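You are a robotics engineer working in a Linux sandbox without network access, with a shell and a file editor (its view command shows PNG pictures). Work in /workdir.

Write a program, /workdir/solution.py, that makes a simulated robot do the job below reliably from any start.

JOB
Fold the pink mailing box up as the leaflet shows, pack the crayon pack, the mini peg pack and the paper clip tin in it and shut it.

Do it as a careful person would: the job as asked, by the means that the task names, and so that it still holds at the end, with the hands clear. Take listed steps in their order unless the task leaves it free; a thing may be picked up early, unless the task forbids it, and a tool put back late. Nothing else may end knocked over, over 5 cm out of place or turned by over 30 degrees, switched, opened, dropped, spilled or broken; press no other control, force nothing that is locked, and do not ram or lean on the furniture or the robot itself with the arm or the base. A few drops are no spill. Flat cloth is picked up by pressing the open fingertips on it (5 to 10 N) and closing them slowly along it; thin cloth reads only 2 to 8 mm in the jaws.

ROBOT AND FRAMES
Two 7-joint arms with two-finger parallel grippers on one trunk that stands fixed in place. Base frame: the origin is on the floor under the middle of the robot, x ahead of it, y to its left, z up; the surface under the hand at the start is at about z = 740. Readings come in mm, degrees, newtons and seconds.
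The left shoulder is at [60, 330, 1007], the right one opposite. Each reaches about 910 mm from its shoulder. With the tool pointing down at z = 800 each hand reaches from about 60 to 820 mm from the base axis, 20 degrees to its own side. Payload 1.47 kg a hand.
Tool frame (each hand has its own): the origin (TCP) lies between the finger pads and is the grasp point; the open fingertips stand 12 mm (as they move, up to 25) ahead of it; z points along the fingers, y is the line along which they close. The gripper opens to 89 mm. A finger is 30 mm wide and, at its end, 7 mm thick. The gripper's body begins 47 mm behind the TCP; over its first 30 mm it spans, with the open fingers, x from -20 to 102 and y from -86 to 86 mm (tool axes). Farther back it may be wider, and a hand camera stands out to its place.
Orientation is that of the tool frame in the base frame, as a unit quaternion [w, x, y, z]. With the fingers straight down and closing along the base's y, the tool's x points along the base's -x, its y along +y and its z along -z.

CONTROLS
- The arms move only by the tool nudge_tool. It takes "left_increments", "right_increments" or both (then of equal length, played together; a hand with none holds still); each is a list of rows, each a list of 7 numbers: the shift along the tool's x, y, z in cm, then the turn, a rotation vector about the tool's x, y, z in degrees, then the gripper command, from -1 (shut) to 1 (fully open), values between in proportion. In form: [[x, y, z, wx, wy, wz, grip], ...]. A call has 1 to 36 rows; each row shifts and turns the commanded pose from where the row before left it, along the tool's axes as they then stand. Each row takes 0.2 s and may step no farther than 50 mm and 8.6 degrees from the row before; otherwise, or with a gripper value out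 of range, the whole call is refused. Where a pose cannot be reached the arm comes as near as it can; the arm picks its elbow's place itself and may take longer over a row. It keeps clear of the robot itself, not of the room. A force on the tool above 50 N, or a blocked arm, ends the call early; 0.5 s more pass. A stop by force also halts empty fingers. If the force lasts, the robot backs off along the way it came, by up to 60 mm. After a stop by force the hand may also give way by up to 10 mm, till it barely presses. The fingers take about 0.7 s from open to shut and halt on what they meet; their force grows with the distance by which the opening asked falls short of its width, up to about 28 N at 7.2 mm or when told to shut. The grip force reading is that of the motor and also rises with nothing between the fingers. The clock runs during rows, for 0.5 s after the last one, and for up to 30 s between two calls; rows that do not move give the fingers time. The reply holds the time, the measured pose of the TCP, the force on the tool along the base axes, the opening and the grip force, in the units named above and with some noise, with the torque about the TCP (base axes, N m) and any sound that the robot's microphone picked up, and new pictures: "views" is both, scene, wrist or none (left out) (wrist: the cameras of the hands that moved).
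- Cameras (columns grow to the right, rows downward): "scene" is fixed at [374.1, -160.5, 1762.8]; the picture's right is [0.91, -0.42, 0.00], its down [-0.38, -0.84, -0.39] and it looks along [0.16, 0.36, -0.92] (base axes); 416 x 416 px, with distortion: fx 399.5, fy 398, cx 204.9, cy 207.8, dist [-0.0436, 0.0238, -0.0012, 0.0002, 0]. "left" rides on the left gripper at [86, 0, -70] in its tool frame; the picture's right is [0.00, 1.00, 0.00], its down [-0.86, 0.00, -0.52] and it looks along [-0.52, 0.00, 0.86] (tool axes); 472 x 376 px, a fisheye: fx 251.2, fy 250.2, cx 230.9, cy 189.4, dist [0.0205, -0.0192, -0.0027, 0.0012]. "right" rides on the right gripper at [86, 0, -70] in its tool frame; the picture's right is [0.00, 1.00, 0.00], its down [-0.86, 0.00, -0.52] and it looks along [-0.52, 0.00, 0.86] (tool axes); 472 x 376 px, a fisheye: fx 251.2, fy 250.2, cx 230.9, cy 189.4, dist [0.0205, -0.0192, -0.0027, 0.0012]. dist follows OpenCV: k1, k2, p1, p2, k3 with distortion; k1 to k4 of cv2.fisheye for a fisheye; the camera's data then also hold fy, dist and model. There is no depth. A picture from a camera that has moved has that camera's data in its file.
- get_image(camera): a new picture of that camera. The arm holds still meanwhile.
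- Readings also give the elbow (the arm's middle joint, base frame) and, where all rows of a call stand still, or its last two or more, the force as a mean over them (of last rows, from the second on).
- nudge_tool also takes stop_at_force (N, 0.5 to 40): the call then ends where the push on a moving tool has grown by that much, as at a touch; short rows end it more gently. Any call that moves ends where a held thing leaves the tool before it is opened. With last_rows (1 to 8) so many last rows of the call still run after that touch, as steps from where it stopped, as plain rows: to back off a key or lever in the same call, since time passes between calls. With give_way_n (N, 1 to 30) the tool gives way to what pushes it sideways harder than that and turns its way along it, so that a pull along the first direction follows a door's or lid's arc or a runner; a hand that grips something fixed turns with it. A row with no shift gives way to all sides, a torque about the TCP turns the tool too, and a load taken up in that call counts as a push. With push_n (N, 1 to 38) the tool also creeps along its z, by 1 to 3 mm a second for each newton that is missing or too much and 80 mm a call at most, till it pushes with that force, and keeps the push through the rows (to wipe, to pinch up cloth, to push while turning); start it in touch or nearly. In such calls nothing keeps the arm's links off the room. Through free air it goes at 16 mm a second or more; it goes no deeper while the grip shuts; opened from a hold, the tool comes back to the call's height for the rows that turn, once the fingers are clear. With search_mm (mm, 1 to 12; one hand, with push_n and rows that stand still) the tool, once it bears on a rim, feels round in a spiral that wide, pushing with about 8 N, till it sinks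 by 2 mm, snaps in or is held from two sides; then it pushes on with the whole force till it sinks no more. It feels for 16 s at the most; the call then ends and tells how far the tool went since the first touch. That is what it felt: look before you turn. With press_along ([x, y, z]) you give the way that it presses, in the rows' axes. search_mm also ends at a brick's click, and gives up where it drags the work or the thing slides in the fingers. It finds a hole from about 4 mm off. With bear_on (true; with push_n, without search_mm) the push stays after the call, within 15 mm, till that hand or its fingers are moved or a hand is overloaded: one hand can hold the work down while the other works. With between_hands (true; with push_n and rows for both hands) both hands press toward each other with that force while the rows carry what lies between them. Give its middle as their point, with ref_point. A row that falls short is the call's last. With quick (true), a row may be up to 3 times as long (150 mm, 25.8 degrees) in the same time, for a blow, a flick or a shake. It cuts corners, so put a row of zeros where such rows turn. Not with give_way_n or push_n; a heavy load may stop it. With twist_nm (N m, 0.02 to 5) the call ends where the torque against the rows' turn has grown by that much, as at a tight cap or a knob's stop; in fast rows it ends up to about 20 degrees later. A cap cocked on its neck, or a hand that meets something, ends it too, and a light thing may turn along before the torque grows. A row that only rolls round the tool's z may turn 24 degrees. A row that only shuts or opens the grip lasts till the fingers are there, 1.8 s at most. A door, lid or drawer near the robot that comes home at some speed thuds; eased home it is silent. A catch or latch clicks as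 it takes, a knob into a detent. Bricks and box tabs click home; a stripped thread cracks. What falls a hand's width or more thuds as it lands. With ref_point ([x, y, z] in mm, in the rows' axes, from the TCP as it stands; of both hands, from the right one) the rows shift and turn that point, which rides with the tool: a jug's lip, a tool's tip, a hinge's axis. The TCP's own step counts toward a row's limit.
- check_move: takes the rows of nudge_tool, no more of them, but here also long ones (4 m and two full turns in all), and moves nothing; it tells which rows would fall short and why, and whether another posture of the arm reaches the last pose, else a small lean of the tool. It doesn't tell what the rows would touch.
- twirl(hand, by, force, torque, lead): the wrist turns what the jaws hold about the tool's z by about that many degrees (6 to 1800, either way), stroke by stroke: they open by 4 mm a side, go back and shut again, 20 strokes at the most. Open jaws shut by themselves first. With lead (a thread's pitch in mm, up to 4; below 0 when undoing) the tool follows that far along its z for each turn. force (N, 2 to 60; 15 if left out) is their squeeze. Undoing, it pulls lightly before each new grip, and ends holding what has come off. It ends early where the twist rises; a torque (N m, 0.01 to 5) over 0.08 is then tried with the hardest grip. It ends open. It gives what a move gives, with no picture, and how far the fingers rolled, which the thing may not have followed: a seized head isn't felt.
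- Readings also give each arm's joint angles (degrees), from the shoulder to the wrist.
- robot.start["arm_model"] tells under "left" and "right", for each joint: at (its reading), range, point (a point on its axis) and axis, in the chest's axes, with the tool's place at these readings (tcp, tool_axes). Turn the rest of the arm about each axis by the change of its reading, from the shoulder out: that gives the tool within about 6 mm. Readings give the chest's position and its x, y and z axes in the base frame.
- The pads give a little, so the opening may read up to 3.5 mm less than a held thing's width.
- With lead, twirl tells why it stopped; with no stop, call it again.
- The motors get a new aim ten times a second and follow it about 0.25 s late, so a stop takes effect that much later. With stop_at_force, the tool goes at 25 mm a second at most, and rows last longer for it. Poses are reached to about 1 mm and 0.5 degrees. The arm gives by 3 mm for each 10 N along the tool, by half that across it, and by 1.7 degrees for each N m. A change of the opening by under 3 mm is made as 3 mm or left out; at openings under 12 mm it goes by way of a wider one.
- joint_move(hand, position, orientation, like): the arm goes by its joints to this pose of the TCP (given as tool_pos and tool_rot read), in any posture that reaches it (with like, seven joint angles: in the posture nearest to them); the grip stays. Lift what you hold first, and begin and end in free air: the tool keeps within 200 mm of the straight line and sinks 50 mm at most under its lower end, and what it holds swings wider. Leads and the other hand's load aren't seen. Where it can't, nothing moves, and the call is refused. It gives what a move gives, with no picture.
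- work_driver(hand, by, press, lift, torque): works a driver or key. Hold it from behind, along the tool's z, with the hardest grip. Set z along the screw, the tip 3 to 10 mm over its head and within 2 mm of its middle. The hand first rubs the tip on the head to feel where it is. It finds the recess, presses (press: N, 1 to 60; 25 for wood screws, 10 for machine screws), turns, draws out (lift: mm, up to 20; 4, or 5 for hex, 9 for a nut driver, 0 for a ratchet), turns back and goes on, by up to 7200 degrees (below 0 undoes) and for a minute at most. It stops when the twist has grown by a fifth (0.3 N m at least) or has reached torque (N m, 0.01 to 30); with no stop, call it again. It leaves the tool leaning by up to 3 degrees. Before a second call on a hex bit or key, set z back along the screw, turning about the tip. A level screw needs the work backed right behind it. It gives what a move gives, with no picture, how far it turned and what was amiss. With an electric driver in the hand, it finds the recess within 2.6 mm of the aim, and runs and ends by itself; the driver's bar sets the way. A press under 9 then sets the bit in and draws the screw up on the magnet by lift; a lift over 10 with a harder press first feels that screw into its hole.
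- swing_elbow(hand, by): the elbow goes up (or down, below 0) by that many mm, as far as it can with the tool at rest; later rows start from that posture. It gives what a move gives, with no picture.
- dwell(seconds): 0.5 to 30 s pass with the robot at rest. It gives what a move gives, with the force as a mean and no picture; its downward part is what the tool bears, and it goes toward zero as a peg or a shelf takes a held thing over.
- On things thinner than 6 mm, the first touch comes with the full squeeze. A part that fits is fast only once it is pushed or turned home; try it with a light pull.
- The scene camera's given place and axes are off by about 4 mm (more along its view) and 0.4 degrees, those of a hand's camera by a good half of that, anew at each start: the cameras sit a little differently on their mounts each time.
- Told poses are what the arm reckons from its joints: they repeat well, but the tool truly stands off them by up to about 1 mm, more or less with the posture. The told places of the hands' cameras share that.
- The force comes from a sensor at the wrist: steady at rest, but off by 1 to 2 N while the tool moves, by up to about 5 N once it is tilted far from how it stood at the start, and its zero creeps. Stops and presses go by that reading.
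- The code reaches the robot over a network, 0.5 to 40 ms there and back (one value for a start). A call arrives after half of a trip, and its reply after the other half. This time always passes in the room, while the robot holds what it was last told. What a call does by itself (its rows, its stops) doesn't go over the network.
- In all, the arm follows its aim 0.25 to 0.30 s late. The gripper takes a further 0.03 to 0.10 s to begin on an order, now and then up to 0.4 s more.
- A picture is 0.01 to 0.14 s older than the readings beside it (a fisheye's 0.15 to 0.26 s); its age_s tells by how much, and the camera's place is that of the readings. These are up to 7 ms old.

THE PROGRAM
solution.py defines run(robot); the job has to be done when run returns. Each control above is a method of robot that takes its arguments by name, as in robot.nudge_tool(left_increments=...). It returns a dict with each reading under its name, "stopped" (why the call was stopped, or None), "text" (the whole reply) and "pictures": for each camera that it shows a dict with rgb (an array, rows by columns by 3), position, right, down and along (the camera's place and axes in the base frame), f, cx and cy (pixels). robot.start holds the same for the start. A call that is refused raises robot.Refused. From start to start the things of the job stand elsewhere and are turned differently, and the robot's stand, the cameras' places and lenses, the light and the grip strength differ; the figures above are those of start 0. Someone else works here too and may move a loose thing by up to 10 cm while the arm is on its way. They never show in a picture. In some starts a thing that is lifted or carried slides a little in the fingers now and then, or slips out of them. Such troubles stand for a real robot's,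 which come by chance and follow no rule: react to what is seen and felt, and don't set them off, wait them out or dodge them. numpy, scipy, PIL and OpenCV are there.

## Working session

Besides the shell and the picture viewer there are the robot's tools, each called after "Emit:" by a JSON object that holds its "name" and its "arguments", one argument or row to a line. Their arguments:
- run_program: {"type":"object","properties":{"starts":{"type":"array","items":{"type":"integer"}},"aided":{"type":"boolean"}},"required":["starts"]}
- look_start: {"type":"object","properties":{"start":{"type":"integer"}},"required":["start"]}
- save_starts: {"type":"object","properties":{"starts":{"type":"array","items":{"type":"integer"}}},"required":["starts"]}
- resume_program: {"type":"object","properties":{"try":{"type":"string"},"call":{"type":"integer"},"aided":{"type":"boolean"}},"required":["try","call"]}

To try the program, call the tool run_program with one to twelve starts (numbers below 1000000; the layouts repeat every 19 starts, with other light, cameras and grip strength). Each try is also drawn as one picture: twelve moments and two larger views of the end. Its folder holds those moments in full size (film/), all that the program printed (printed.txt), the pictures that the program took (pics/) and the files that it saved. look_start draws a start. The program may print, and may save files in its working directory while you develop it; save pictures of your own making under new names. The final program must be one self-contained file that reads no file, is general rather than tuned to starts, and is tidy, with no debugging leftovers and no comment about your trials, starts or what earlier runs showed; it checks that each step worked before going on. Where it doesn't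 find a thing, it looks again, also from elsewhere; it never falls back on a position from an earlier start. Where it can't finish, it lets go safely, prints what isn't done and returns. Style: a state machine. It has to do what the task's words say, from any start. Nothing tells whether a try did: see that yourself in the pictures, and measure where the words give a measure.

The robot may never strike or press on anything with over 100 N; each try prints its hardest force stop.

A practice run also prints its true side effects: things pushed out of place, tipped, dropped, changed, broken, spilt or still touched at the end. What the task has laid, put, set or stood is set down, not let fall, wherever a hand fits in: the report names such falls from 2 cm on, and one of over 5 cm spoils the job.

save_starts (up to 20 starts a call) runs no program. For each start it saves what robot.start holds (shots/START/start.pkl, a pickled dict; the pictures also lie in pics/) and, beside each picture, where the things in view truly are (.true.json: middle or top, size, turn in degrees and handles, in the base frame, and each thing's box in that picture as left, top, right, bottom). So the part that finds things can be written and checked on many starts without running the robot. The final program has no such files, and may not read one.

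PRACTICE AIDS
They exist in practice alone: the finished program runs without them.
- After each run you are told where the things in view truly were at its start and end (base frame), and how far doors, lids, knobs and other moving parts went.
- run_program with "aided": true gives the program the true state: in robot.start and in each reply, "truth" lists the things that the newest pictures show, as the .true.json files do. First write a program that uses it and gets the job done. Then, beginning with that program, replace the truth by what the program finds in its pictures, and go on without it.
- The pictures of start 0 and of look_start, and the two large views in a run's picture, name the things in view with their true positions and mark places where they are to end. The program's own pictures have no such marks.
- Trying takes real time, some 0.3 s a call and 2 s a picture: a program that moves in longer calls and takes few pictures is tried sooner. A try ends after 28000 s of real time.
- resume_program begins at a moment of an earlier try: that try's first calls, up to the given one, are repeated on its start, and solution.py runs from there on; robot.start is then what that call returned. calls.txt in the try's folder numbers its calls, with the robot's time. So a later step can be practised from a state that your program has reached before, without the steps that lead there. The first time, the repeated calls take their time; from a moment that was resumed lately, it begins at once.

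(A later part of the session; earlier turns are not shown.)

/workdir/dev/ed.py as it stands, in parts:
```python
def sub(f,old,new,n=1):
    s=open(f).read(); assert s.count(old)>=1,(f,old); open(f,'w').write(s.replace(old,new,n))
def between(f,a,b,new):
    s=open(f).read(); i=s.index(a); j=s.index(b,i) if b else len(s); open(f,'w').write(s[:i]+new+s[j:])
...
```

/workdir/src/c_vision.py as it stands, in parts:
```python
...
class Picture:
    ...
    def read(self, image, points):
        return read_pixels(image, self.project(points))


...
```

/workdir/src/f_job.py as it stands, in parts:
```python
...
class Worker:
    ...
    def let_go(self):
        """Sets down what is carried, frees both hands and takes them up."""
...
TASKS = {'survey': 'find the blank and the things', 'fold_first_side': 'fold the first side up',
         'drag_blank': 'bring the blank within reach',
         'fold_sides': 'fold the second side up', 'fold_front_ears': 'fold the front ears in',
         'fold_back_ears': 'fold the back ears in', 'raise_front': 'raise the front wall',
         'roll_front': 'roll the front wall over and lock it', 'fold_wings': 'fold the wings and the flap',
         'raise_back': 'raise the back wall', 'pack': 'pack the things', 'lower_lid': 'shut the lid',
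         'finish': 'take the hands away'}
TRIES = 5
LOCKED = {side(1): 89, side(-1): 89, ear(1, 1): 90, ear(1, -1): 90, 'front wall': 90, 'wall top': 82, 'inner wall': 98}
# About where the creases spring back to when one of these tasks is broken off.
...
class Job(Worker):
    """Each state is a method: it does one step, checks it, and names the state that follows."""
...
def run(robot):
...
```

```bash
cd /workdir && sed -n 380,740p src/f_job.py
```

```text
        fold, (point, rot) = plan_first_side(self.box, self.relief(10, self.box), self.edge)
        holder = OTHER[fold.hand]
        self.rest(fold.hand)
        self.travel(holder, *pressing(self.box, vec(*point) + 110 * EZ, rot), 89)
        self.measure([self.arms.look(hand) for hand in OTHER], searches=(12, 6, 3))
        self.hold(holder, point, rot)
        view = fold.hinge + 70 * fold.panel.out + 140 * EZ, downward(lean_and_roll(fold.steep)[1])
        self.travel(fold.hand, *self.box.pose(*view), 89)
        self.measure([self.arms.look(hand) for hand in OTHER])
        self.bend(fold, SIDE_BEND, 6)
        self.measure(self.circle(holder), (12, 6, 3))
        self.need(fold.name, 65)
        return 'drag_blank'

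    def drag_blank(self):
        arms, goal = self.arms, self.work_place()
        sign = max((1, -1), key=lambda s: self.angles.get(side(s), 0))
        there = length(self.box.origin - goal.origin) < 12 and abs(wrap(self.box.angle - goal.angle)) < 5
        hand, roll, frames, count = plan_drag(self.box, goal, sign, self.leaflet, self.things, self.edge)
        for thing in self.things:
            gaps = [blank_distance(frame.local(thing.frame.world(thing.top))).min() for frame in frames]
            if gaps[-1] < 22 or (not there and min(gaps) < min(10, gaps[0] - 1)):
                self.put_aside(thing, frames)
                return 'drag_blank'
        if there:
            return 'fold_sides'

        def pinch(frame, y=HALF_WIDTH, z=PINCH_HEIGHT):
            return frame.pose((0, sign * y, z), downward(roll), (0, 0, tip(0)))

        self.rest(OTHER[hand])
        self.travel(hand, *pinch(self.box, 30, 130), 89)
        self.measure([arms.look(each) for each in OTHER])
        self.travel(hand, *pinch(self.box, HALF_WIDTH + 8), 50)
        arms.move(hand, [(*pinch(self.box), 0)])
        if not 1 < arms.grip(hand, 0) < 7:
            raise Trouble('the side is not between the fingers')
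        arms.arrive(hand, [pinch(frame) for frame in frames[1:count]], step=18, angle=5)
        arms.grip(hand, 44)
        self.box = frames[count - 1]
        self.locate(range(-30, 31, 3))
        return 'drag_blank'

    def fold_sides(self):
        for sign in (1, -1):
            if self.angles.get(side(sign), 0) < 72:
                self.hold(BACK_HAND, (-35, -25 * sign, CARD), downward(180, 180, 18))
                self.inspect(FRONT_HAND, 130)
                self.bend(Fold(FRONT_HAND, side(sign), 30, 0), SIDE_BEND, 6)
                self.inspect(FRONT_HAND, 130)
                self.need(side(sign), 70)
        return 'fold_front_ears'

    def fold_ears(self, end):
        hand = FRONT_HAND if end > 0 else BACK_HAND
        self.rest(hand)
        self.hold(OTHER[hand], (-34 * end, 0, CARD), downward(OWN_ROLL[OTHER[hand]], 90 + 90 * end, 20))
        self.inspect(hand, 130 * end)
        for sign in (1, -1):
            if self.angles.get(ear(end, sign), 0) < 72:
                self.bend_ear(end, sign, EAR_BEND[end])
                self.inspect(hand, 130 * end)
                self.need(ear(end, sign), 70)

    def fold_front_ears(self):
        self.fold_ears(1)
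        return 'fold_back_ears'

    def fold_back_ears(self):
        self.fold_ears(-1)
        return 'raise_front'

    def hold_from_behind(self):
        if BACK_HAND not in self.holds:
            self.rest(FRONT_HAND)
        self.hold(BACK_HAND, (-34, 0, CARD), downward(180, 180, 25))
        self.inspect(FRONT_HAND, 130)

    def raise_front(self):
        """Stands the sides upright, then lifts the front wall by the inner wall's edge."""
        arms, hand = self.arms, FRONT_HAND
        self.hold_from_behind()
        for sign in (1, -1):
            outside, upright, off = (self.box.pose((0, sign * y, 36), downward(0), (0, 0, tip(0))) for y in (120, 98, 110))
            self.travel(hand, *outside, 0)
            arms.move(hand, [upright, STILL, off], step=6)
            self.angles[side(sign)] = 79
        self.inspect(hand, 130)
        fold, wall = Fold(hand, 'inner wall', 0, 90), PANELS['front wall']
        self.expect({'front wall': 46})
        self.scoop(fold, 58, 13)

        def lifting(front, inner):
            ray = wall.ray(front + inner)
            edge = wall.hinge + 60 * wall.ray(front) + 50.5 * ray + CARD / 2 * wall.ray(front + inner - 90)
            return fold.at(self.box, edge + 16 * (fold.slanted[:, 2] if front + inner < 66 else -ray))

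        way = [lifting(0, 30), lifting(8, 38), lifting(16, 45)] + [lifting(a, 50) for a in steps(16, 88, 9)]
        arms.move(hand, way, step=8)
        arms.wait(3)
        away = [fold.at(self.box, vec(135, 0, z)) for z in (100, 125)]
        arms.move(hand, [lifting(angle, 50) for angle in (70, 55, 40)] + away, step=12)
        self.angles.update({'wall top': 3, 'inner wall': 20})
        self.inspect(hand, 150, 190)
        self.need('front wall', 30)
        return 'roll_front'

    def press_back_ears(self):
        """Draws both sides upright by their back ears; that lowers the front ears out of the way."""
        stages = [(-65, 85, 89), *np.linspace((-65, 66, 89), (-60, 41, 62), 10)]
        poses = [(*self.box.pose((x, 0, z), downward(180, 180, 10), (0, 0, tip(width))), width) for x, z, width in stages]
        self.unload(BACK_HAND)
        self.arms.move(BACK_HAND, [self.box.pose((-40, 0, 85), downward(180, 180, 25), (0, 0, tip(0))), *poses[:2]])
        self.arms.move(BACK_HAND, poses[2:] + [STILL] * 2)

    def roll_front(self):
        """Rolls the inner wall over the ears and pinches the double wall."""
        arms, hand, wall = self.arms, FRONT_HAND, PANELS['front wall']

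        def straddling(point, lean, width):
            rot = downward(90, 0, lean)
            return *self.box.pose((point[0], 28, point[2]), rot, fingertip(rot, width, -EX)), width

        def rolling(angle, off=0):
            """A fingertip gives way to a push on its back, so the hand leans to take the card on its pad."""
            hinge = vec(np.interp(angle, (120, 200), (65, 62)), 0, np.interp(angle, (120, 200), (62, 59)))
            point = hinge + np.interp(angle, (120, 200), (41, 38)) * wall.ray(angle) + CARD / 2 * wall.ray(angle - 90)
            lean, outer = np.interp(angle, (130, 190, 240), (50, 22, 0)), np.interp(angle, (180, 200), (76, 70.5))
            return straddling(point + off * EX, lean, max(13, (outer - point[0]) / cos(lean)))

        if BACK_HAND not in self.holds:
            self.hold_from_behind()
        if self.angles['inner wall'] < 45:
            way = [straddling(wall.hinge + 97 * wall.ray(angle), 50, 50) for angle in range(38, 91, 13)]
            way += [rolling(angle) for angle in (125, 135, 145)]
        else:
            way = [rolling(155, 55)]
        self.travel(hand, *way[0])
        arms.move(hand, way + [rolling(angle) for angle in range(155, 186, 10)], step=8)
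        self.press_back_ears()
        for angle in range(200, 271, 10):
            arms.move(hand, [rolling(angle)] * 2, step=4)
            for _ in range(6):
                if arms.force(hand)[2] > 22:
                    arms.wait(1)
        if arms.width(hand) > 24:
            raise Trouble('the inner wall does not go down')
        arms.move(hand, [self.box.pose((EAR_HINGE, 28, 20), downward(90, 90, 20), (0, 0, tip(0)))], angle=5)
        arms.grip(hand, 8)
        return 'lock_front'

    def lock_front(self):
        """Presses on the top of the pinched wall till its tabs click into the bottom."""
        arms, hand = self.arms, BACK_HAND
        top, rot = self.box.pose((63, -42, 62), downward(180, -150, 22), (0, 0, tip(0)))
        arms.shift(hand, 45 * EZ, step=10)
        arms.arrive(hand, [(*self.box.pose((-40, -20, 85), downward(180, 180, 25), (0, 0, tip(0))), 0), STILL, STILL,
                           (top + 12 * EZ, rot)])
        arms.move(hand, [(top - 10 * EZ, rot)], step=3, stop_at_force=3)
        heard = ''
        for force in (12, 20, 28, 36, 38):
            if heard.count('click') < 2:
                arms.push(hand, [STILL] * 5, force, -EZ, bear_on=True)
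                heard += arms.reply['text']
            if heard.count('click') < 2:
                arms.move(FRONT_HAND, [(arms.aim[FRONT_HAND][0] - 3.5 * EZ, None), STILL, STILL], step=2)
                heard += arms.reply['text']
        arms.move(hand, [(top + 35 * EZ, rot)], step=10)
        arms.arrive(hand, [(self.box.world((-50, -40, 135)), rot)])
        arms.grip(FRONT_HAND, 40)
        self.angles.update(LOCKED)
        self.expect({'front wall': 90})
        self.look_round()
        self.need('front wall', 75)
        self.angles.update(LOCKED)
        self.locked = set(LOCKED)
        return 'fold_wings'

    def fold_wings(self):
        """Folds the lid's wings a little past upright, so that they clear the sides, and its flap."""
        self.hold(FRONT_HAND, (-145, 0, CARD), downward(0, 0, 18))
        self.inspect(BACK_HAND, -250, 110)
        for sign, top in product((1, -1), (161, 168)):
            if self.angles.get(wing(sign), 0) < 90:
                self.bend(Fold(BACK_HAND, wing(sign), -203, 180), top, 6)
                self.inspect(BACK_HAND, -250, 110)
        if self.angles.get('flap', 0) < 35:
            self.bend(Fold(BACK_HAND, 'flap', 0, 90), 92, 0.5)
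        self.look_round()
        self.need('flap', 30)
        for sign in (1, -1):
            self.need(wing(sign), 87)
        return 'raise_back'

    def hold_front_wall(self):
        self.hold(FRONT_HAND, (54, 0, RIM - 1.5), downward(90, 0, 55), 18)
        self.measure([self.arms.look(hand) for hand in OTHER])

    def raise_back(self):
        """Lifts the lid by its flap till the back wall stands, so that its crease stays open."""
        arms, hand, wall = self.arms, BACK_HAND, PANELS['back wall']
        self.hold_front_wall()
        self.unsure.update(ear(-1, sign) for sign in (1, -1))
        self.inspect(hand, -130)
        for sign in (1, -1):
            if self.angles[ear(-1, sign)] < 87:
                self.bend_ear(-1, sign, 148)
        self.inspect(hand, -290)

        def pose(angle):
            rot = downward(90, 0, np.interp(angle, (0, 88), (-30, 42)))
            return self.box.pose(wall.hinge + (WALL + LID) * wall.ray(angle), rot, (0, 0, 47))

        position, rot = pose(0)
        edge = self.middle_of_edge('flap') - tip(26) * rot[:, 2]
        self.travel(hand, edge - 15 * rot[:, 2], rot, 26)
        arms.move(hand, [(edge + 6 * rot[:, 2], rot), (position, rot)], step=8)
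        if not 1 < arms.grip(hand, 0) < 7:
            raise Trouble('the flap is not between the fingers')
        self.expect({'back wall': 45})
        arms.move(hand, [pose(angle) for angle in steps(0, 88, 8)], step=20)
        arms.wait(2)
        arms.move(hand, [pose(angle) for angle in steps(88, 50, 10)], step=20)
        arms.grip(hand, 40)
        arms.shift(hand, -50 * arms.aim[hand][1][:, 2])
        self.look_round()
        self.need('back wall', 30)
        return 'pack'

    def pack(self):
        """Sets the things side by side in the box; the widest grip, on the crayon pack, comes first."""
        thing = next((thing for thing in self.things if not thing.packed), None)
        if thing is None:
            return 'lower_lid'

        grasp = self.pick_up(thing, range(0, 360, 30) if thing.round else (0, 180) if thing.size[0] > 70 else (90, 270))
        roll = OWN_ROLL[FRONT_HAND] if grasp.roll % 180 == 0 and not thing.round else 90
        berth = Frame(*self.box.world((-3, thing.berth, 0))[:2], self.box.angle + roll - grasp.roll)
        self.carry(grasp, berth, RIM + SLIDE)
        self.set_down(grasp, berth, CARD)
        spots = self.box.local(thing.frame.world(thing.top))[:, :2]
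        thing.packed = bool((spots > FLOOR_LOW).all() and (spots < FLOOR_HIGH).all())
        if not thing.packed:
            raise Trouble('the %s does not lie well in the box' % thing.name)
        return 'pack'

    def over_lid(self, gape):
        """The back hand's pose with one finger behind the back wall and the other on the lid."""
        x = -70 + 70 * cos(40)
        z = 55 + CARD / 2 / cos(gape) + (x + HALF_DEPTH) * np.tan(np.radians(gape))
        return self.box.pose((x, 0, z), downward(90, 180, 40), (0, 35, tip(70)))

    def lower_lid(self):
        """Stands the back wall up and brings the lid down till it gapes a little."""
        arms, wall, slanted = self.arms, PANELS['back wall'], downward(90, 180, 40)
        self.look_round()
        self.hold_front_wall()

        def pushing(point, width):
            return *self.box.pose(point, slanted, (0, width / 2 + 6.2, tip(width))), width

        def raising(angle):
            edge = wall.hinge + (WALL + LID) * wall.ray(angle) + CARD / 2 * wall.ray(angle - 90)
            return pushing(edge + 20 * (slanted[:, 2] if angle < 50 else -wall.ray(angle)), 0)

        def lowering(angle, radius, width):
            return pushing(LID_HINGE + radius * wall.ray(90 + angle) + CARD / 2 * wall.ray(angle), width)

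        first = min(self.angles['back wall'], 50) - 15
        self.travel(BACK_HAND, *pushing(wall.hinge + 200 * wall.ray(first), 0))
        arms.move(BACK_HAND, [raising(angle) for angle in [first, *steps(first, 90, 10)]], step=20)
        stages = (8, 95, 0), (16, 85, 0), (22, 75, 20), (28, 70, 45), (33, 66, 70)
        arms.move(BACK_HAND, [lowering(*stage) for stage in stages] + [STILL] * 2, step=10)
        way = [lowering(angle, radius, 70) for angle, radius in ((40, 66), (46, 64), (52, 62), (58, 60))]
        if arms.move(BACK_HAND, way, step=4, stop_at_force=7):
            raise Trouble('the wings do not go into the box')
        self.angles.update({'back wall': 90, 'lid': 58})
        return 'tuck_flap'

    def tuck_flap(self):
        """Bends the flap in over the front wall while the other hand lowers the lid."""
        arms, gape = self.arms, 26
        crease = LID_HINGE + LID * vec(cos(gape), 0, sin(gape))

        def tucking(angle, off=0):
            edge = crease + FLAP * vec(cos(angle), 0, -sin(angle)) + CARD / 2 * vec(sin(angle), 0, cos(angle))
            return self.box.pose((edge[0] + off, 0, max(59, edge[2] - 9)), downward(0), (-15, 0, tip(40)))

        self.unload(FRONT_HAND, 24)
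        arms.shift(FRONT_HAND, self.box.axes @ vec(70, 0, 10))
        arms.move(BACK_HAND, [self.over_lid(30), self.over_lid(gape)], step=6)
        self.inspect(FRONT_HAND, 135, searches=(12, 6, 3))
        arms.move(FRONT_HAND, [(*tucking(10, 40), 40)])
        for depth in (53, 49, 45):
            arms.move(BACK_HAND, [self.over_lid(gape)], step=3)
            tucked = np.degrees(np.arccos((depth - CARD / 2 - crease[0]) / FLAP))
            if depth == 53:
                arms.move(FRONT_HAND, [tucking(10, 12), tucking(10)], step=20)
                arms.move(FRONT_HAND, [tucking(angle) for angle in steps(10, tucked - 8, 8)], step=5)
            arms.move(FRONT_HAND, [tucking(tucked), STILL], step=5)
            arms.move(BACK_HAND, [self.over_lid(angle) for angle in (22, 18, 14)] + [STILL], step=3)
            if arms.force(BACK_HAND)[2] < 9:
                arms.shift(FRONT_HAND, self.box.axes @ vec(40, 0, 3), step=10)
                return 'press_lid'
        raise Trouble('the flap does not go in behind the front wall')

    def press_lid(self):
        arms = self.arms
        arms.move(BACK_HAND, [self.over_lid(gape) for gape in (8, 3)], step=3)
        arms.shift(BACK_HAND, -6 * EZ, step=2, stop_at_force=15)
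        arms.wait(8)
        arms.shift(BACK_HAND, self.box.axes @ vec(-2, 0, 12), step=2)
        arms.shift(BACK_HAND, self.box.axes @ vec(-20, 0, 70), step=10)
        self.angles.update(dict.fromkeys(family('back wall') + [ear(-1, 1), ear(-1, -1)], 90))
        from_front, from_side = self.look_round()
        above_rim = self.box.world(grid(np.arange(-55, 51, 5), [-78], RIM + 13))
        if (pink_evidence([from_side], above_rim) > 0.6).mean() > 0.15:
            raise Trouble('the lid stays ajar')
        if find_thing(from_front, self.things[0], self.box.origin, 30)[1] > THING_SEEN:
            raise Trouble('the lid has sprung open')
        return 'finish'

    def finish(self):
        for hand in OTHER:
            self.rest(hand)
        print('The box is folded, packed and shut.')

    def recover(self):
        """Frees the hands, looks where everything is now, and goes back to the step that failed."""
        self.let_go()
        if self.task in SPRUNG:
            self.angles.update(SPRUNG[self.task])
            self.unsure = set(SPRUNG[self.task]) - {'wall top', 'inner wall'}
        if self.task == 'survey':
            self.box = None
        else:
            self.locate(range(-180, 180, 3) if self.task in ('fold_first_side', 'drag_blank') else range(-45, 46, 3))
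        return self.task


def run(robot):
    job, state, failures = Job(robot), 'survey', Counter()
    while state:
        job.task = state if state in TASKS else job.task
        try:
            state = getattr(job, state)()
        except (Trouble, robot.Refused) as trouble:
            print('Could not %s: %s.' % (TASKS[job.task], trouble))
            failures[job.task] += 1
            state = 'recover' if failures[job.task] < TRIES else None
    if failures[job.task] >= TRIES:
        with suppress(Trouble, robot.Refused):
            job.let_go()
        print('Not done: %s.' % ', '.join(list(TASKS.values())[list(TASKS).index(job.task):]))
```

```bash
cd /workdir && cat src/z_debug.py mk.py dev/ed.py dev/lg.sh dev/x8.py; ls dev runs | head -150
```

```text
# ======== development harness (not part of the final program)
import pickle, time, traceback
np.set_printoptions(precision=1, suppress=True, linewidth=200)
TN = {'right side': side(1), 'left side': side(-1), 'right front ear': ear(1, 1), 'left front ear': ear(1, -1), 'right back ear': ear(-1, 1),
      'left back ear': ear(-1, -1), 'right lid wing': wing(1), 'left lid wing': wing(-1), 'lid flap': 'flap', 'lid': 'lid', 'back wall': 'back wall',
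      'front wall': 'front wall', 'wall top': 'wall top', 'inner wall': 'inner wall'}
def ab(n): return ''.join(w[0] for w in n.split()).upper() + (n[-2] if n[-1] == '1' else '')
class Dev:
    joints = {}; truth = {}; fresh = set(); calls = 0; dumps = 0; job = None; log = None; clock = 0; state = ''; asked = []
def say(*a, loud=False):
    line = ' '.join(str(x) for x in (Dev.calls, *a))
    open('log.txt', 'a').write(line + '\n')
    if loud: print(line)
class Spy:
    def __init__(s, r):
        s.r = r; s.start = r.start; s.Refused = r.Refused; s.note(r.start)
    def note(s, rep):
        Dev.clock = rep.get('clock', Dev.clock)
        if rep.get('truth'):
            Dev.fresh = set()
            for t in rep['truth']:
                n = t['name'].replace('pink mailing box ', ''); Dev.truth[n] = t; Dev.fresh.add(n)
        for h in OTHER:
            if h + '_joint angles' in rep:
                j = vec(*rep[h + '_joint angles']); old = Dev.joints.get(h)
                if JOINTS and (old is None or np.abs(j - old)[:6].max() > JOINTS):
                    Dev.joints[h] = j; say('      J', h[0], j.astype(int), 'tcp', vec(*rep[h + '_tool_pos']).astype(int), 'elbow', vec(*rep[h + '_elbow']).astype(int))
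        for l in rep['text'].split('\n'):
            if 'heard' in l: say('   ', l[:80])
        if rep.get('stopped') and 'as was asked' not in rep['stopped']: say('    STOP', rep['stopped'][:110], loud='left the tool' not in rep['stopped'])
        return rep
    def __getattr__(s, n):
        def f(**kw):
            Dev.calls += 1
            return s.note(getattr(s.r, n)(**kw))
        return f
def true_box():
    T = Dev.truth; t = T['pink mailing box']; c = vec(*t['centre'][:2]); th = t['yaw'] - 90
    ref = {'right side': (0, 86.5), 'left side': (0, -86.5), 'back wall': (-66.5, 0), 'front wall': (66.5, 0)}
    if abs(T.get('back wall', {}).get('now', 9)) < 1.5:
        ref['lid'] = (-120, 0)
        if abs(T.get('lid', {}).get('now', 9)) < 1.5: ref['lid flap'] = (-242, 0)
    P = [(ref[n], T[n]['pivot'][:2]) for n in ref if n in Dev.fresh] + [((0, 0), c)]
    if len(P) >= 3:
        A = np.array([p[0] for p in P], float); Q = np.array([p[1] for p in P], float); a = A - A.mean(0); q = Q - Q.mean(0)
        th = np.degrees(np.arctan2((a[:, 0] * q[:, 1] - a[:, 1] * q[:, 0]).sum(), (a * q).sum()))
        c = Q.mean(0) - turn(th * EZ)[:2, :2] @ A.mean(0)
    return Frame(*c, th), {TN[n]: T[n]['now'] for n in TN if n in T}
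def tangles(): return ' '.join('%s=%.0f' % (ab(n), a) for n, a in true_box()[1].items() if abs(a) > 1.5)
def pack_pic(p):
    return dict(data={k: (np.asarray(v) if k == 'rgb' else v) for k, v in p.data.items()}, hands=p.hands, mount=p.camera.mount.copy(), white=p.camera.white, cam=id(p.camera))
_pi = Picture.__init__
def _pinit(s, data, camera, hands):
    _pi(s, data, camera, hands); s.hands = hands
Picture.__init__ = _pinit
_measure = Worker.measure
def measure(s, pictures, *a, **kw):
    changed = set(s.unsure)
    before = (*s.box.origin[:2], s.box.angle), dict(s.angles); pics = [pack_pic(p) for p in pictures]; err = None
    try: _measure(s, pictures, *a, **kw)
    except Trouble as e: err = e
    Dev.dumps += 1
    if 'pink mailing box' in Dev.truth:
        tb, ta = true_box()
        if DUMP: pickle.dump(dict(pics=pics, locked=set(s.locked), before=before, changed=changed, args=(a[:1], {k: v for k, v in kw.items() if k != 'cameras'}), state=Dev.state, box=(*tb.origin[:2], tb.angle), angles=ta), open('m%02d.pkl' % Dev.dumps, 'wb'))
        e = np.r_[tb.local(s.box.origin)[:2], wrap(s.box.angle - tb.angle)]
        bad = ['%s %.0f/%.0f' % (ab(n), s.angles.get(n, 0), v) for n, v in ta.items() if abs(s.angles.get(n, 0) - v) > 4 or n in changed]
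        say(' m%02d' % Dev.dumps, 'err', e, 'moved', Frame(*before[0]).local(tb.origin)[:2], '%.1f' % wrap(tb.angle - before[0][2]), *bad, err or '')
        if CHEAT:
            s.box = tb; s.unsure = set(); s.angles = {n: v for n, v in ta.items() if abs(v) > 3 or n in s.angles}; return
    else:
        if DUMP: pickle.dump(dict(pics=pics, locked=set(s.locked), before=before, changed=changed, args=(a[:1], {k: v for k, v in kw.items() if k != 'cameras'}), state=Dev.state, box=(*s.box.origin[:2], s.box.angle), angles=dict(s.angles)), open('m%02d.pkl' % Dev.dumps, 'wb'))
        say(' m%02d' % Dev.dumps, s.box.origin[:2], '%.1f' % s.box.angle, *['%s=%.0f' % (ab(n), v) for n, v in s.angles.items()], err or '')
    if err: raise err
Worker.measure = measure
_cl = Worker.close_look
def close_look(s, hand, thing, *a, **kw):
    Dev.asked = []
    try: r = _cl(s, hand, thing, *a, **kw)
    finally:
        if DUMP and Dev.asked:
            p, th, around, span, *h = Dev.asked[-1][0]
            pickle.dump(dict(pics=[pack_pic(p)], thing=th.name, around=around, span=span, height=h[0] if h else THING_HEIGHT, truth=Dev.truth.get(th.name) if th.name in Dev.fresh else None), open('t%03d.pkl' % Dev.calls, 'wb'))
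    if thing.name in Dev.fresh:
        t = Dev.truth[thing.name]
        say('  look', thing.name[:6], 'miss %.0f score %.2f' % (r, Dev.asked[-1][1][1]), 'err', thing.frame.origin[:2] - t['centre'][:2], 0 if thing.round else round(wrap(thing.frame.angle - t['yaw'], 180)), 'in box', s.box.local(vec(*t['centre'])), 'tilt', t['tilt'])
    else: say('  look', thing.name[:6], 'miss %.0f score %.2f' % (r, Dev.asked[-1][1][1]), 'in box', s.box.local(thing.frame.origin)[:2])
    return r
_fl = fit_label
def fit_label(p, th, frame, heights):
    r = _fl(p, th, frame, heights); t = Dev.truth.get(th.name) if th.name in Dev.fresh else None
    if DUMP: pickle.dump(dict(pics=[pack_pic(p)], thing=th.name, around=frame.origin, span=0, height=heights[1], truth=t), open('t%03d.pkl' % Dev.calls, 'wb'))
    say('  held', th.name[:6], 'off', frame.local(r[0].origin)[:2], 'drop %.0f contrast %.2f' % (heights[1] - r[1], r[2]), *(('err', r[0].origin[:2] - t['centre'][:2], '%.0f' % (r[1] + TABLE - 8 - t['centre'][2]), 'tilt', t['tilt']) if t else ()))
    return r
_ft = find_thing
def find_thing(*a):
    r = _ft(*a); Dev.asked.append((a, r)); return r
Worker.close_look = close_look
_move = Arms.move
def move(s, hand, way, step=48, angle=8.4, **kw):
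    tr = s.divide(hand, way, step, angle); o = OTHER[hand]; B = (*s.pose(o), s.width(o))
    near = [x for x in tr[::3] + tr[-1:] if length(x[0] - B[0]) < 200]
    if near and GAPS:
        g = min(hand_gap(x, B) for x in near)
        if g < 8: say('    GAP', hand, round(g))
    r = _move(s, hand, way, step, angle, **kw)
    off = length(s.pose(hand)[0] - tr[-1][0])
    if VERBOSE or (off > 22 and not r and 'push_n' not in kw) or (off > 6 and not r and 'push_n' not in kw and (length(s.force(hand)) > 8 or reach_left(hand, *tr[-1][:2]) < 30)) or (length(s.force(hand)) > 20 and 'push_n' not in kw):
        b = Dev.job.box or Frame(0, 0, 0)
        say('    ', hand[0], b.local(s.pose(hand)[0]), 'off %.0f' % off, 'F', s.force(hand) @ b.axes, 'w', s.width(hand), tangles() if VERBOSE and 'pink mailing box' in Dev.truth else '')
        if off > 6 and not r and "push_n" not in kw and length(s.force(hand)) < 8 and (off > 20 or reach_left(hand, *tr[-1][:2]) < 30): say('       ', [int(x) for x in s.reply[hand + '_joint angles']], 'reach %.0f' % reach_left(hand, *tr[-1][:2]), s.reply['text'].split('clock')[0][:500].replace('\n', ' '))
    return r
Arms.move = move
def save_state(job):
    d = dict(box=job.box and (*job.box.origin[:2], job.box.angle), leaflet=job.leaflet and (*job.leaflet.origin[:2], job.leaflet.angle), edge=job.edge and (*job.edge.origin[:2], job.edge.angle),
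             angles=job.angles, holds=job.holds, things=[(t.frame and (*t.frame.origin[:2], t.frame.angle), t.floor) for t in job.things], packed=[t.packed for t in job.things], task=job.task, unsure=sorted(job.unsure), locked=sorted(job.locked),
             cams={h: (c.mount.tolist(), None if c.white is None else c.white.tolist()) for h, c in job.arms.cameras.items()},
             widths={h: job.arms.aim[h][2] for h in OTHER}, state=Dev.state, calls=Dev.calls, truth=Dev.truth)
    pickle.dump(d, open('s%03d.pkl' % Dev.calls, 'wb'))
def load_state(job, d):
    job.box, job.leaflet, job.edge = (Frame(*d[k]) if d[k] else None for k in ('box', 'leaflet', 'edge')); job.angles = d['angles']; job.holds = d['holds']
    for t, (f, fl) in zip(job.things, d['things']): t.frame, t.floor = f and Frame(*f), fl
    for t, p in zip(job.things, d.get('packed', ())): t.packed = p
    job.task = d.get('task', d['state']); job.unsure = set(d.get('unsure', ())); job.locked = set(d.get('locked', ()))
    for h, (m, w) in d['cams'].items():
        job.arms.cameras[h].mount = np.array(m); job.arms.cameras[h].white = w and np.array(w, np.float32); job.arms.aim[h] = (*job.arms.aim[h][:2], d['widths'][h])
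    Dev.calls = d['calls']; Dev.truth = {**d['truth'], **Dev.truth}
class Halt(Exception): pass
def wrap_state(name):
    f = getattr(Job, name)
    def g(s):
        if RESUME and Dev.job is None:
            Dev.job = s; load_state(s, RESUME); return RESUME['state']
        Dev.job = s; Dev.state = name
        if name == STOP_AT: raise Halt
        if DUMP: save_state(s)
        say('==', name, 't=%d' % Dev.clock, tangles() if 'pink mailing box' in Dev.truth else '')
        try: return f(s)
        except Trouble as e:
            say('TROUBLE', name, e)
            if HALT_ON_TROUBLE: raise Halt
            raise
    setattr(Job, name, g)
for _n in STATES: wrap_state(_n)
_run = run
def run(robot):
    try: _run(Spy(robot))
    except Halt: pass
    say('END', Dev.state, 't=%d' % Dev.clock, tangles() if 'pink mailing box' in Dev.truth else '', loud=True)
#!/usr/bin/env python3
"""mk.py [final] [KEY=value ...] [resume=run/sNNN] [extra=file]"""
import sys,pickle,py_compile,re
src=''.join(open('/workdir/src/%s.py'%f).read().rstrip('\n')+'\n\n\n' for f in ('a_head','b_model','c_vision','d_arms','e_plan','f_job')).rstrip('\n')+'\n'
if 'final' not in sys.argv:
    o=dict(CHEAT=0,DUMP=1,GAPS=1,VERBOSE=0,JOINTS=0,STOP_AT=None,HALT_ON_TROUBLE=0,RESUME=None); extra=''
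    for a in sys.argv[1:]:
        k,v=a.split('=',1)
        if k=='resume': o['RESUME']=pickle.load(open('/workdir/runs/%s.pkl'%v,'rb'))
        elif k=='extra': extra+=open('/workdir/dev/'+v).read()
        else: o[k]=int(v) if v.isdigit() else v
    o['STATES']=sorted(set(re.findall(r"return '(\w+)'",src))|{'survey','recover'})
    src+=''.join('%s = %s\n'%(k,re.sub(r'np\.float64\(([^)]*)\)',r'\1',repr(v))) for k,v in o.items())+extra+open('/workdir/src/z_debug.py').read()
open('/workdir/solution.py','w').write(src); py_compile.compile('/workdir/solution.py',doraise=True); print('built',len(src.split('\n')))
def sub(f,old,new,n=1):
    s=open(f).read(); assert s.count(old)>=1,(f,old); open(f,'w').write(s.replace(old,new,n))
def between(f,a,b,new):
    s=open(f).read(); i=s.index(a); j=s.index(b,i) if b else len(s); open(f,'w').write(s[:i]+new+s[j:])
A,B,V,D,P,J,Z=['/workdir/src/%s.py'%n for n in ('a_head','b_model','c_vision','d_arms','e_plan','f_job','z_debug')]
#!/bin/bash
# short log: lg.sh RUN [from-state]
for d in /workdir/runs/$1*; do echo "## ${d##*/}"; sed -n "/== ${2:-survey}/,\$p" $d/log.txt | grep -v 'left the tool' | sed -E 's/(== [a-z_]+ t=[0-9]+).*/\1/; s/ moved \[[^]]*\] [-0-9.]+//; s/ +/ /g' | cut -c1-130; done
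def pack(self):
    for k, (a, b) in DROPS:
        thing = self.things[k]; t = Dev.truth[thing.name]; thing.frame = Frame(*t['centre'][:2], t['yaw'])
        grasp = self.pick_up(thing, range(0, 360, 30) if thing.round else (0, 180) if thing.size[0] > 70 else (90, 270))
        roll = 0 if grasp.roll % 180 == 0 and not thing.round else 90
        goal = Frame(*self.box.world((a, b, 0))[:2], self.box.angle + roll - grasp.roll)
        self.carry(grasp, goal, RIM + SLIDE); self.release(grasp); self.arms.wait(1)
        self.arms.shift(grasp.hand, 30 * EZ, 89); self.arms.look(grasp.hand); t = Dev.truth[thing.name]
        say('drop', thing.name, a, b, self.box.local(vec(*t['centre'])), t['tilt'], t['yaw'], loud=True)
        pics = []
        for z, roll in ((110, 90), (110, 0)):
            c = vec(*t['centre'][:2], TABLE + z) - 70 * heading(self.box.angle + roll)
            self.travel(grasp.hand, c, downward(self.box.angle + roll), 89); pics.append(pack_pic(self.arms.look(grasp.hand)))
        pickle.dump(dict(pics=pics, thing=thing.name, truth=t, box=(*self.box.origin[:2], self.box.angle), angles=self.angles), open('d%03d.pkl' % Dev.calls, 'wb'))
    raise Halt
Job.pack = pack
DROPS = [(2, (-20, 99)), (1, (0, 76)), (0, (0, -95))]
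dev:
cam.py
clear.py
e10.py
e11.py
e12.py
e13.py
e14.py
e15.py
e16.py
e17.py
e7.py
e8.py
e9.py
ed.py
fb.py
fold2.py
kin.py
lay.py
lg.sh
lib0.py
lib1.py
lib2.py
lid.py
mk.sh
old
pt.py
t.py
te.py
tl.py
tv.py
util.py
v1.py
v2.py
v3.py
vc.py
ve.py
vm.py
vo.py
vt.py
vt1.py
vt2.py
vt3.py
x1.py
x2.py
x3.py
x4.py
x5.py
x6.py
x7.py
x8.py

runs:
002_start1
003_start11
004_start11
005_start11
006_start11
007_start11
008_start11
009_start11
010_start11
011_start11
012_start11
013_start11
014_start11
015_start11
016_start11
017_start11
018_start11
019_start11
020_start11
021_start11
022_start11
023_start11
024_start11
025_start11
026_start11
027_start11
028_start11
029_start11
030_start11
031_start11
032_start11
033_start11
034_start11
035_start11
036_start19
036_start25
036_start29
036_start40
036_start50
036_start71
037_start1
037_start11
038_start1
039_start1
040_start1
041_start1
042_start1
043_start1
044_start1
045_start2
045_start3
045_start4
045_start5
045_start6
045_start7
046_start2
047_start2
048_start2
049_start0
049_start17
049_start2
049_start7
050_start0
051_start0
052_start17
052_start2
052_start7
053_start17
053_start2
053_start7
054_start7
055_start7
056_start17
057_start17
058_start17
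059_start2
060_start2
061_start2
062_start2
063_start2
064_start0
064_start10
064_start3
064_start8
065_start8
```

```bash
cd /workdir && dev/lg.sh 064_start8 pack; grep -n "left the tool" runs/*/log.txt | grep -E "runs/0(5|6)" | cut -c1-170 | tail -30; ls runs/064_start8 | head -80 | tr '\n' ' '
```

```text
## 064_start8
345 == pack t=696
347 look crayon miss 8 score 0.50 err [1. 0.5] 0 in box [259. 300.5 8. ] tilt 0
353 look crayon miss 8 score 0.50 err [1.7 0.6] 0 in box [321.7 216.5 8. ] tilt 0
355 look crayon miss 1 score 0.54 err [ 1.7 -0.4] 0 in box [321.7 216.5 8. ] tilt 0
360 held crayon off [-1. 0.] drop -2 contrast 0.44 err [-0.7 -1.8] 2 tilt 0
365 look crayon miss 3 score 0.47 err [0.3 0.2] 1 in box [-4.8 4.8 11. ] tilt 0
365 == pack t=740
368 look mini p miss 5 score 0.52 err [ 0.5 -0.5] -1 in box [-279.8 193.2 8. ] tilt 0
371 TROUBLE pack the mini peg pack is not in the fingers
371 == recover t=752
382 m28 err [-2.8 0.1 0.1] 
382 == pack t=769
386 look mini p miss 5 score 0.58 err [-1. -0.5] 1 in box [-199.9 240.1 8. ] tilt 0
390 == recover t=802
401 m29 err [-2.7 0.8 0.5] BE+ 94/89 
433 TROUBLE recover the box or a thing to pack is not to be seen
433 == recover t=919
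443 m30 err [-2.9 0.7 0.5] BE+ 93/89 
475 TROUBLE recover the box or a thing to pack is not to be seen
475 == recover t=1040
485 m31 err [-3.1 0.9 0.6] 
517 TROUBLE recover the box or a thing to pack is not to be seen
519 END recover t=1170 S+=89 S-=91 FE+=90 FE-=90 BE+=89 BE-=90 W+=95 W-=92 F=46 BW=35 FW=90 WT=79 IW=100
runs/064_start0/log.txt:37:210     STOP stopped in row 2 (right hand): the held thing left the tool; the commanded pose is now the measured one
runs/064_start10/log.txt:29:185     STOP stopped in row 2 (right hand): the held thing left the tool; the commanded pose is now the measured one
runs/064_start3/log.txt:33:196     STOP stopped in row 2 (right hand): the held thing left the tool; the commanded pose is now the measured one
runs/064_start8/log.txt:37:242     STOP stopped in row 2 (right hand): the held thing left the tool; the commanded pose is now the measured one
runs/064_start8/log.txt:69:390     STOP stopped in row 26 (left hand): the held thing left the tool; the commanded pose is now the measured one
runs/064_start8/log.txt:70:390 TROUBLE pack stopped in row 26 (left hand): the held thing left the tool; the commanded pose is now the measured one
calls.txt film film.png log.txt m01.pkl m02.pkl m03.pkl m04.pkl m05.pkl m06.pkl m07.pkl m08.pkl m09.pkl m10.pkl m11.pkl m12.pkl m13.pkl m14.pkl m15.pkl m16.pkl m17.pkl m18.pkl m19.pkl m20.pkl m21.pkl m22.pkl m23.pkl m24.pkl m25.pkl m26.pkl m27.pkl m28.pkl m29.pkl m30.pkl m31.pkl pics printed.txt s000.pkl s012.pkl s026.pkl s057.pkl s070.pkl s113.pkl s131.pkl s155.pkl s178.pkl s201.pkl s232.pkl s248.pkl s264.pkl s319.pkl s345.pkl s365.pkl s371.pkl s382.pkl s390.pkl s433.pkl s475.pkl solution.py t060.pkl t065.pkl t070.pkl t347.pkl t353.pkl t355.pkl t360.pkl t365.pkl t368.pkl t386.pkl 
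```

```bash
cd /workdir && python3 - <<'EOF'
exec(open('dev/ed.py').read())
between(J,"def run(robot):",None,'''def run(robot):
    job, state, failures = Job(robot), 'survey', Counter()
    for _ in range(MOST_STATES):
        job.task = state if state in TASKS else job.task
        try:
            state = getattr(job, state)()
        except (Trouble, robot.Refused) as trouble:
            print('Could not %s: %s.' % (TASKS[job.task], trouble))
            state, stage = 'recover', (job.task, sum(thing.packed for thing in job.things))
            failures[stage] += 1
            if failures[stage] == TRIES:
                break
        if state is None:
            return
    with suppress(Trouble, robot.Refused):
        job.let_go()
    print('Not done: %s.' % ', '.join(list(TASKS.values())[list(TASKS).index(job.task):]))
''')
sub(J,"TRIES = 5\n","TRIES, MOST_STATES = 6, 90\n")
EOF
./mk.py
```

```text
built 1813
```

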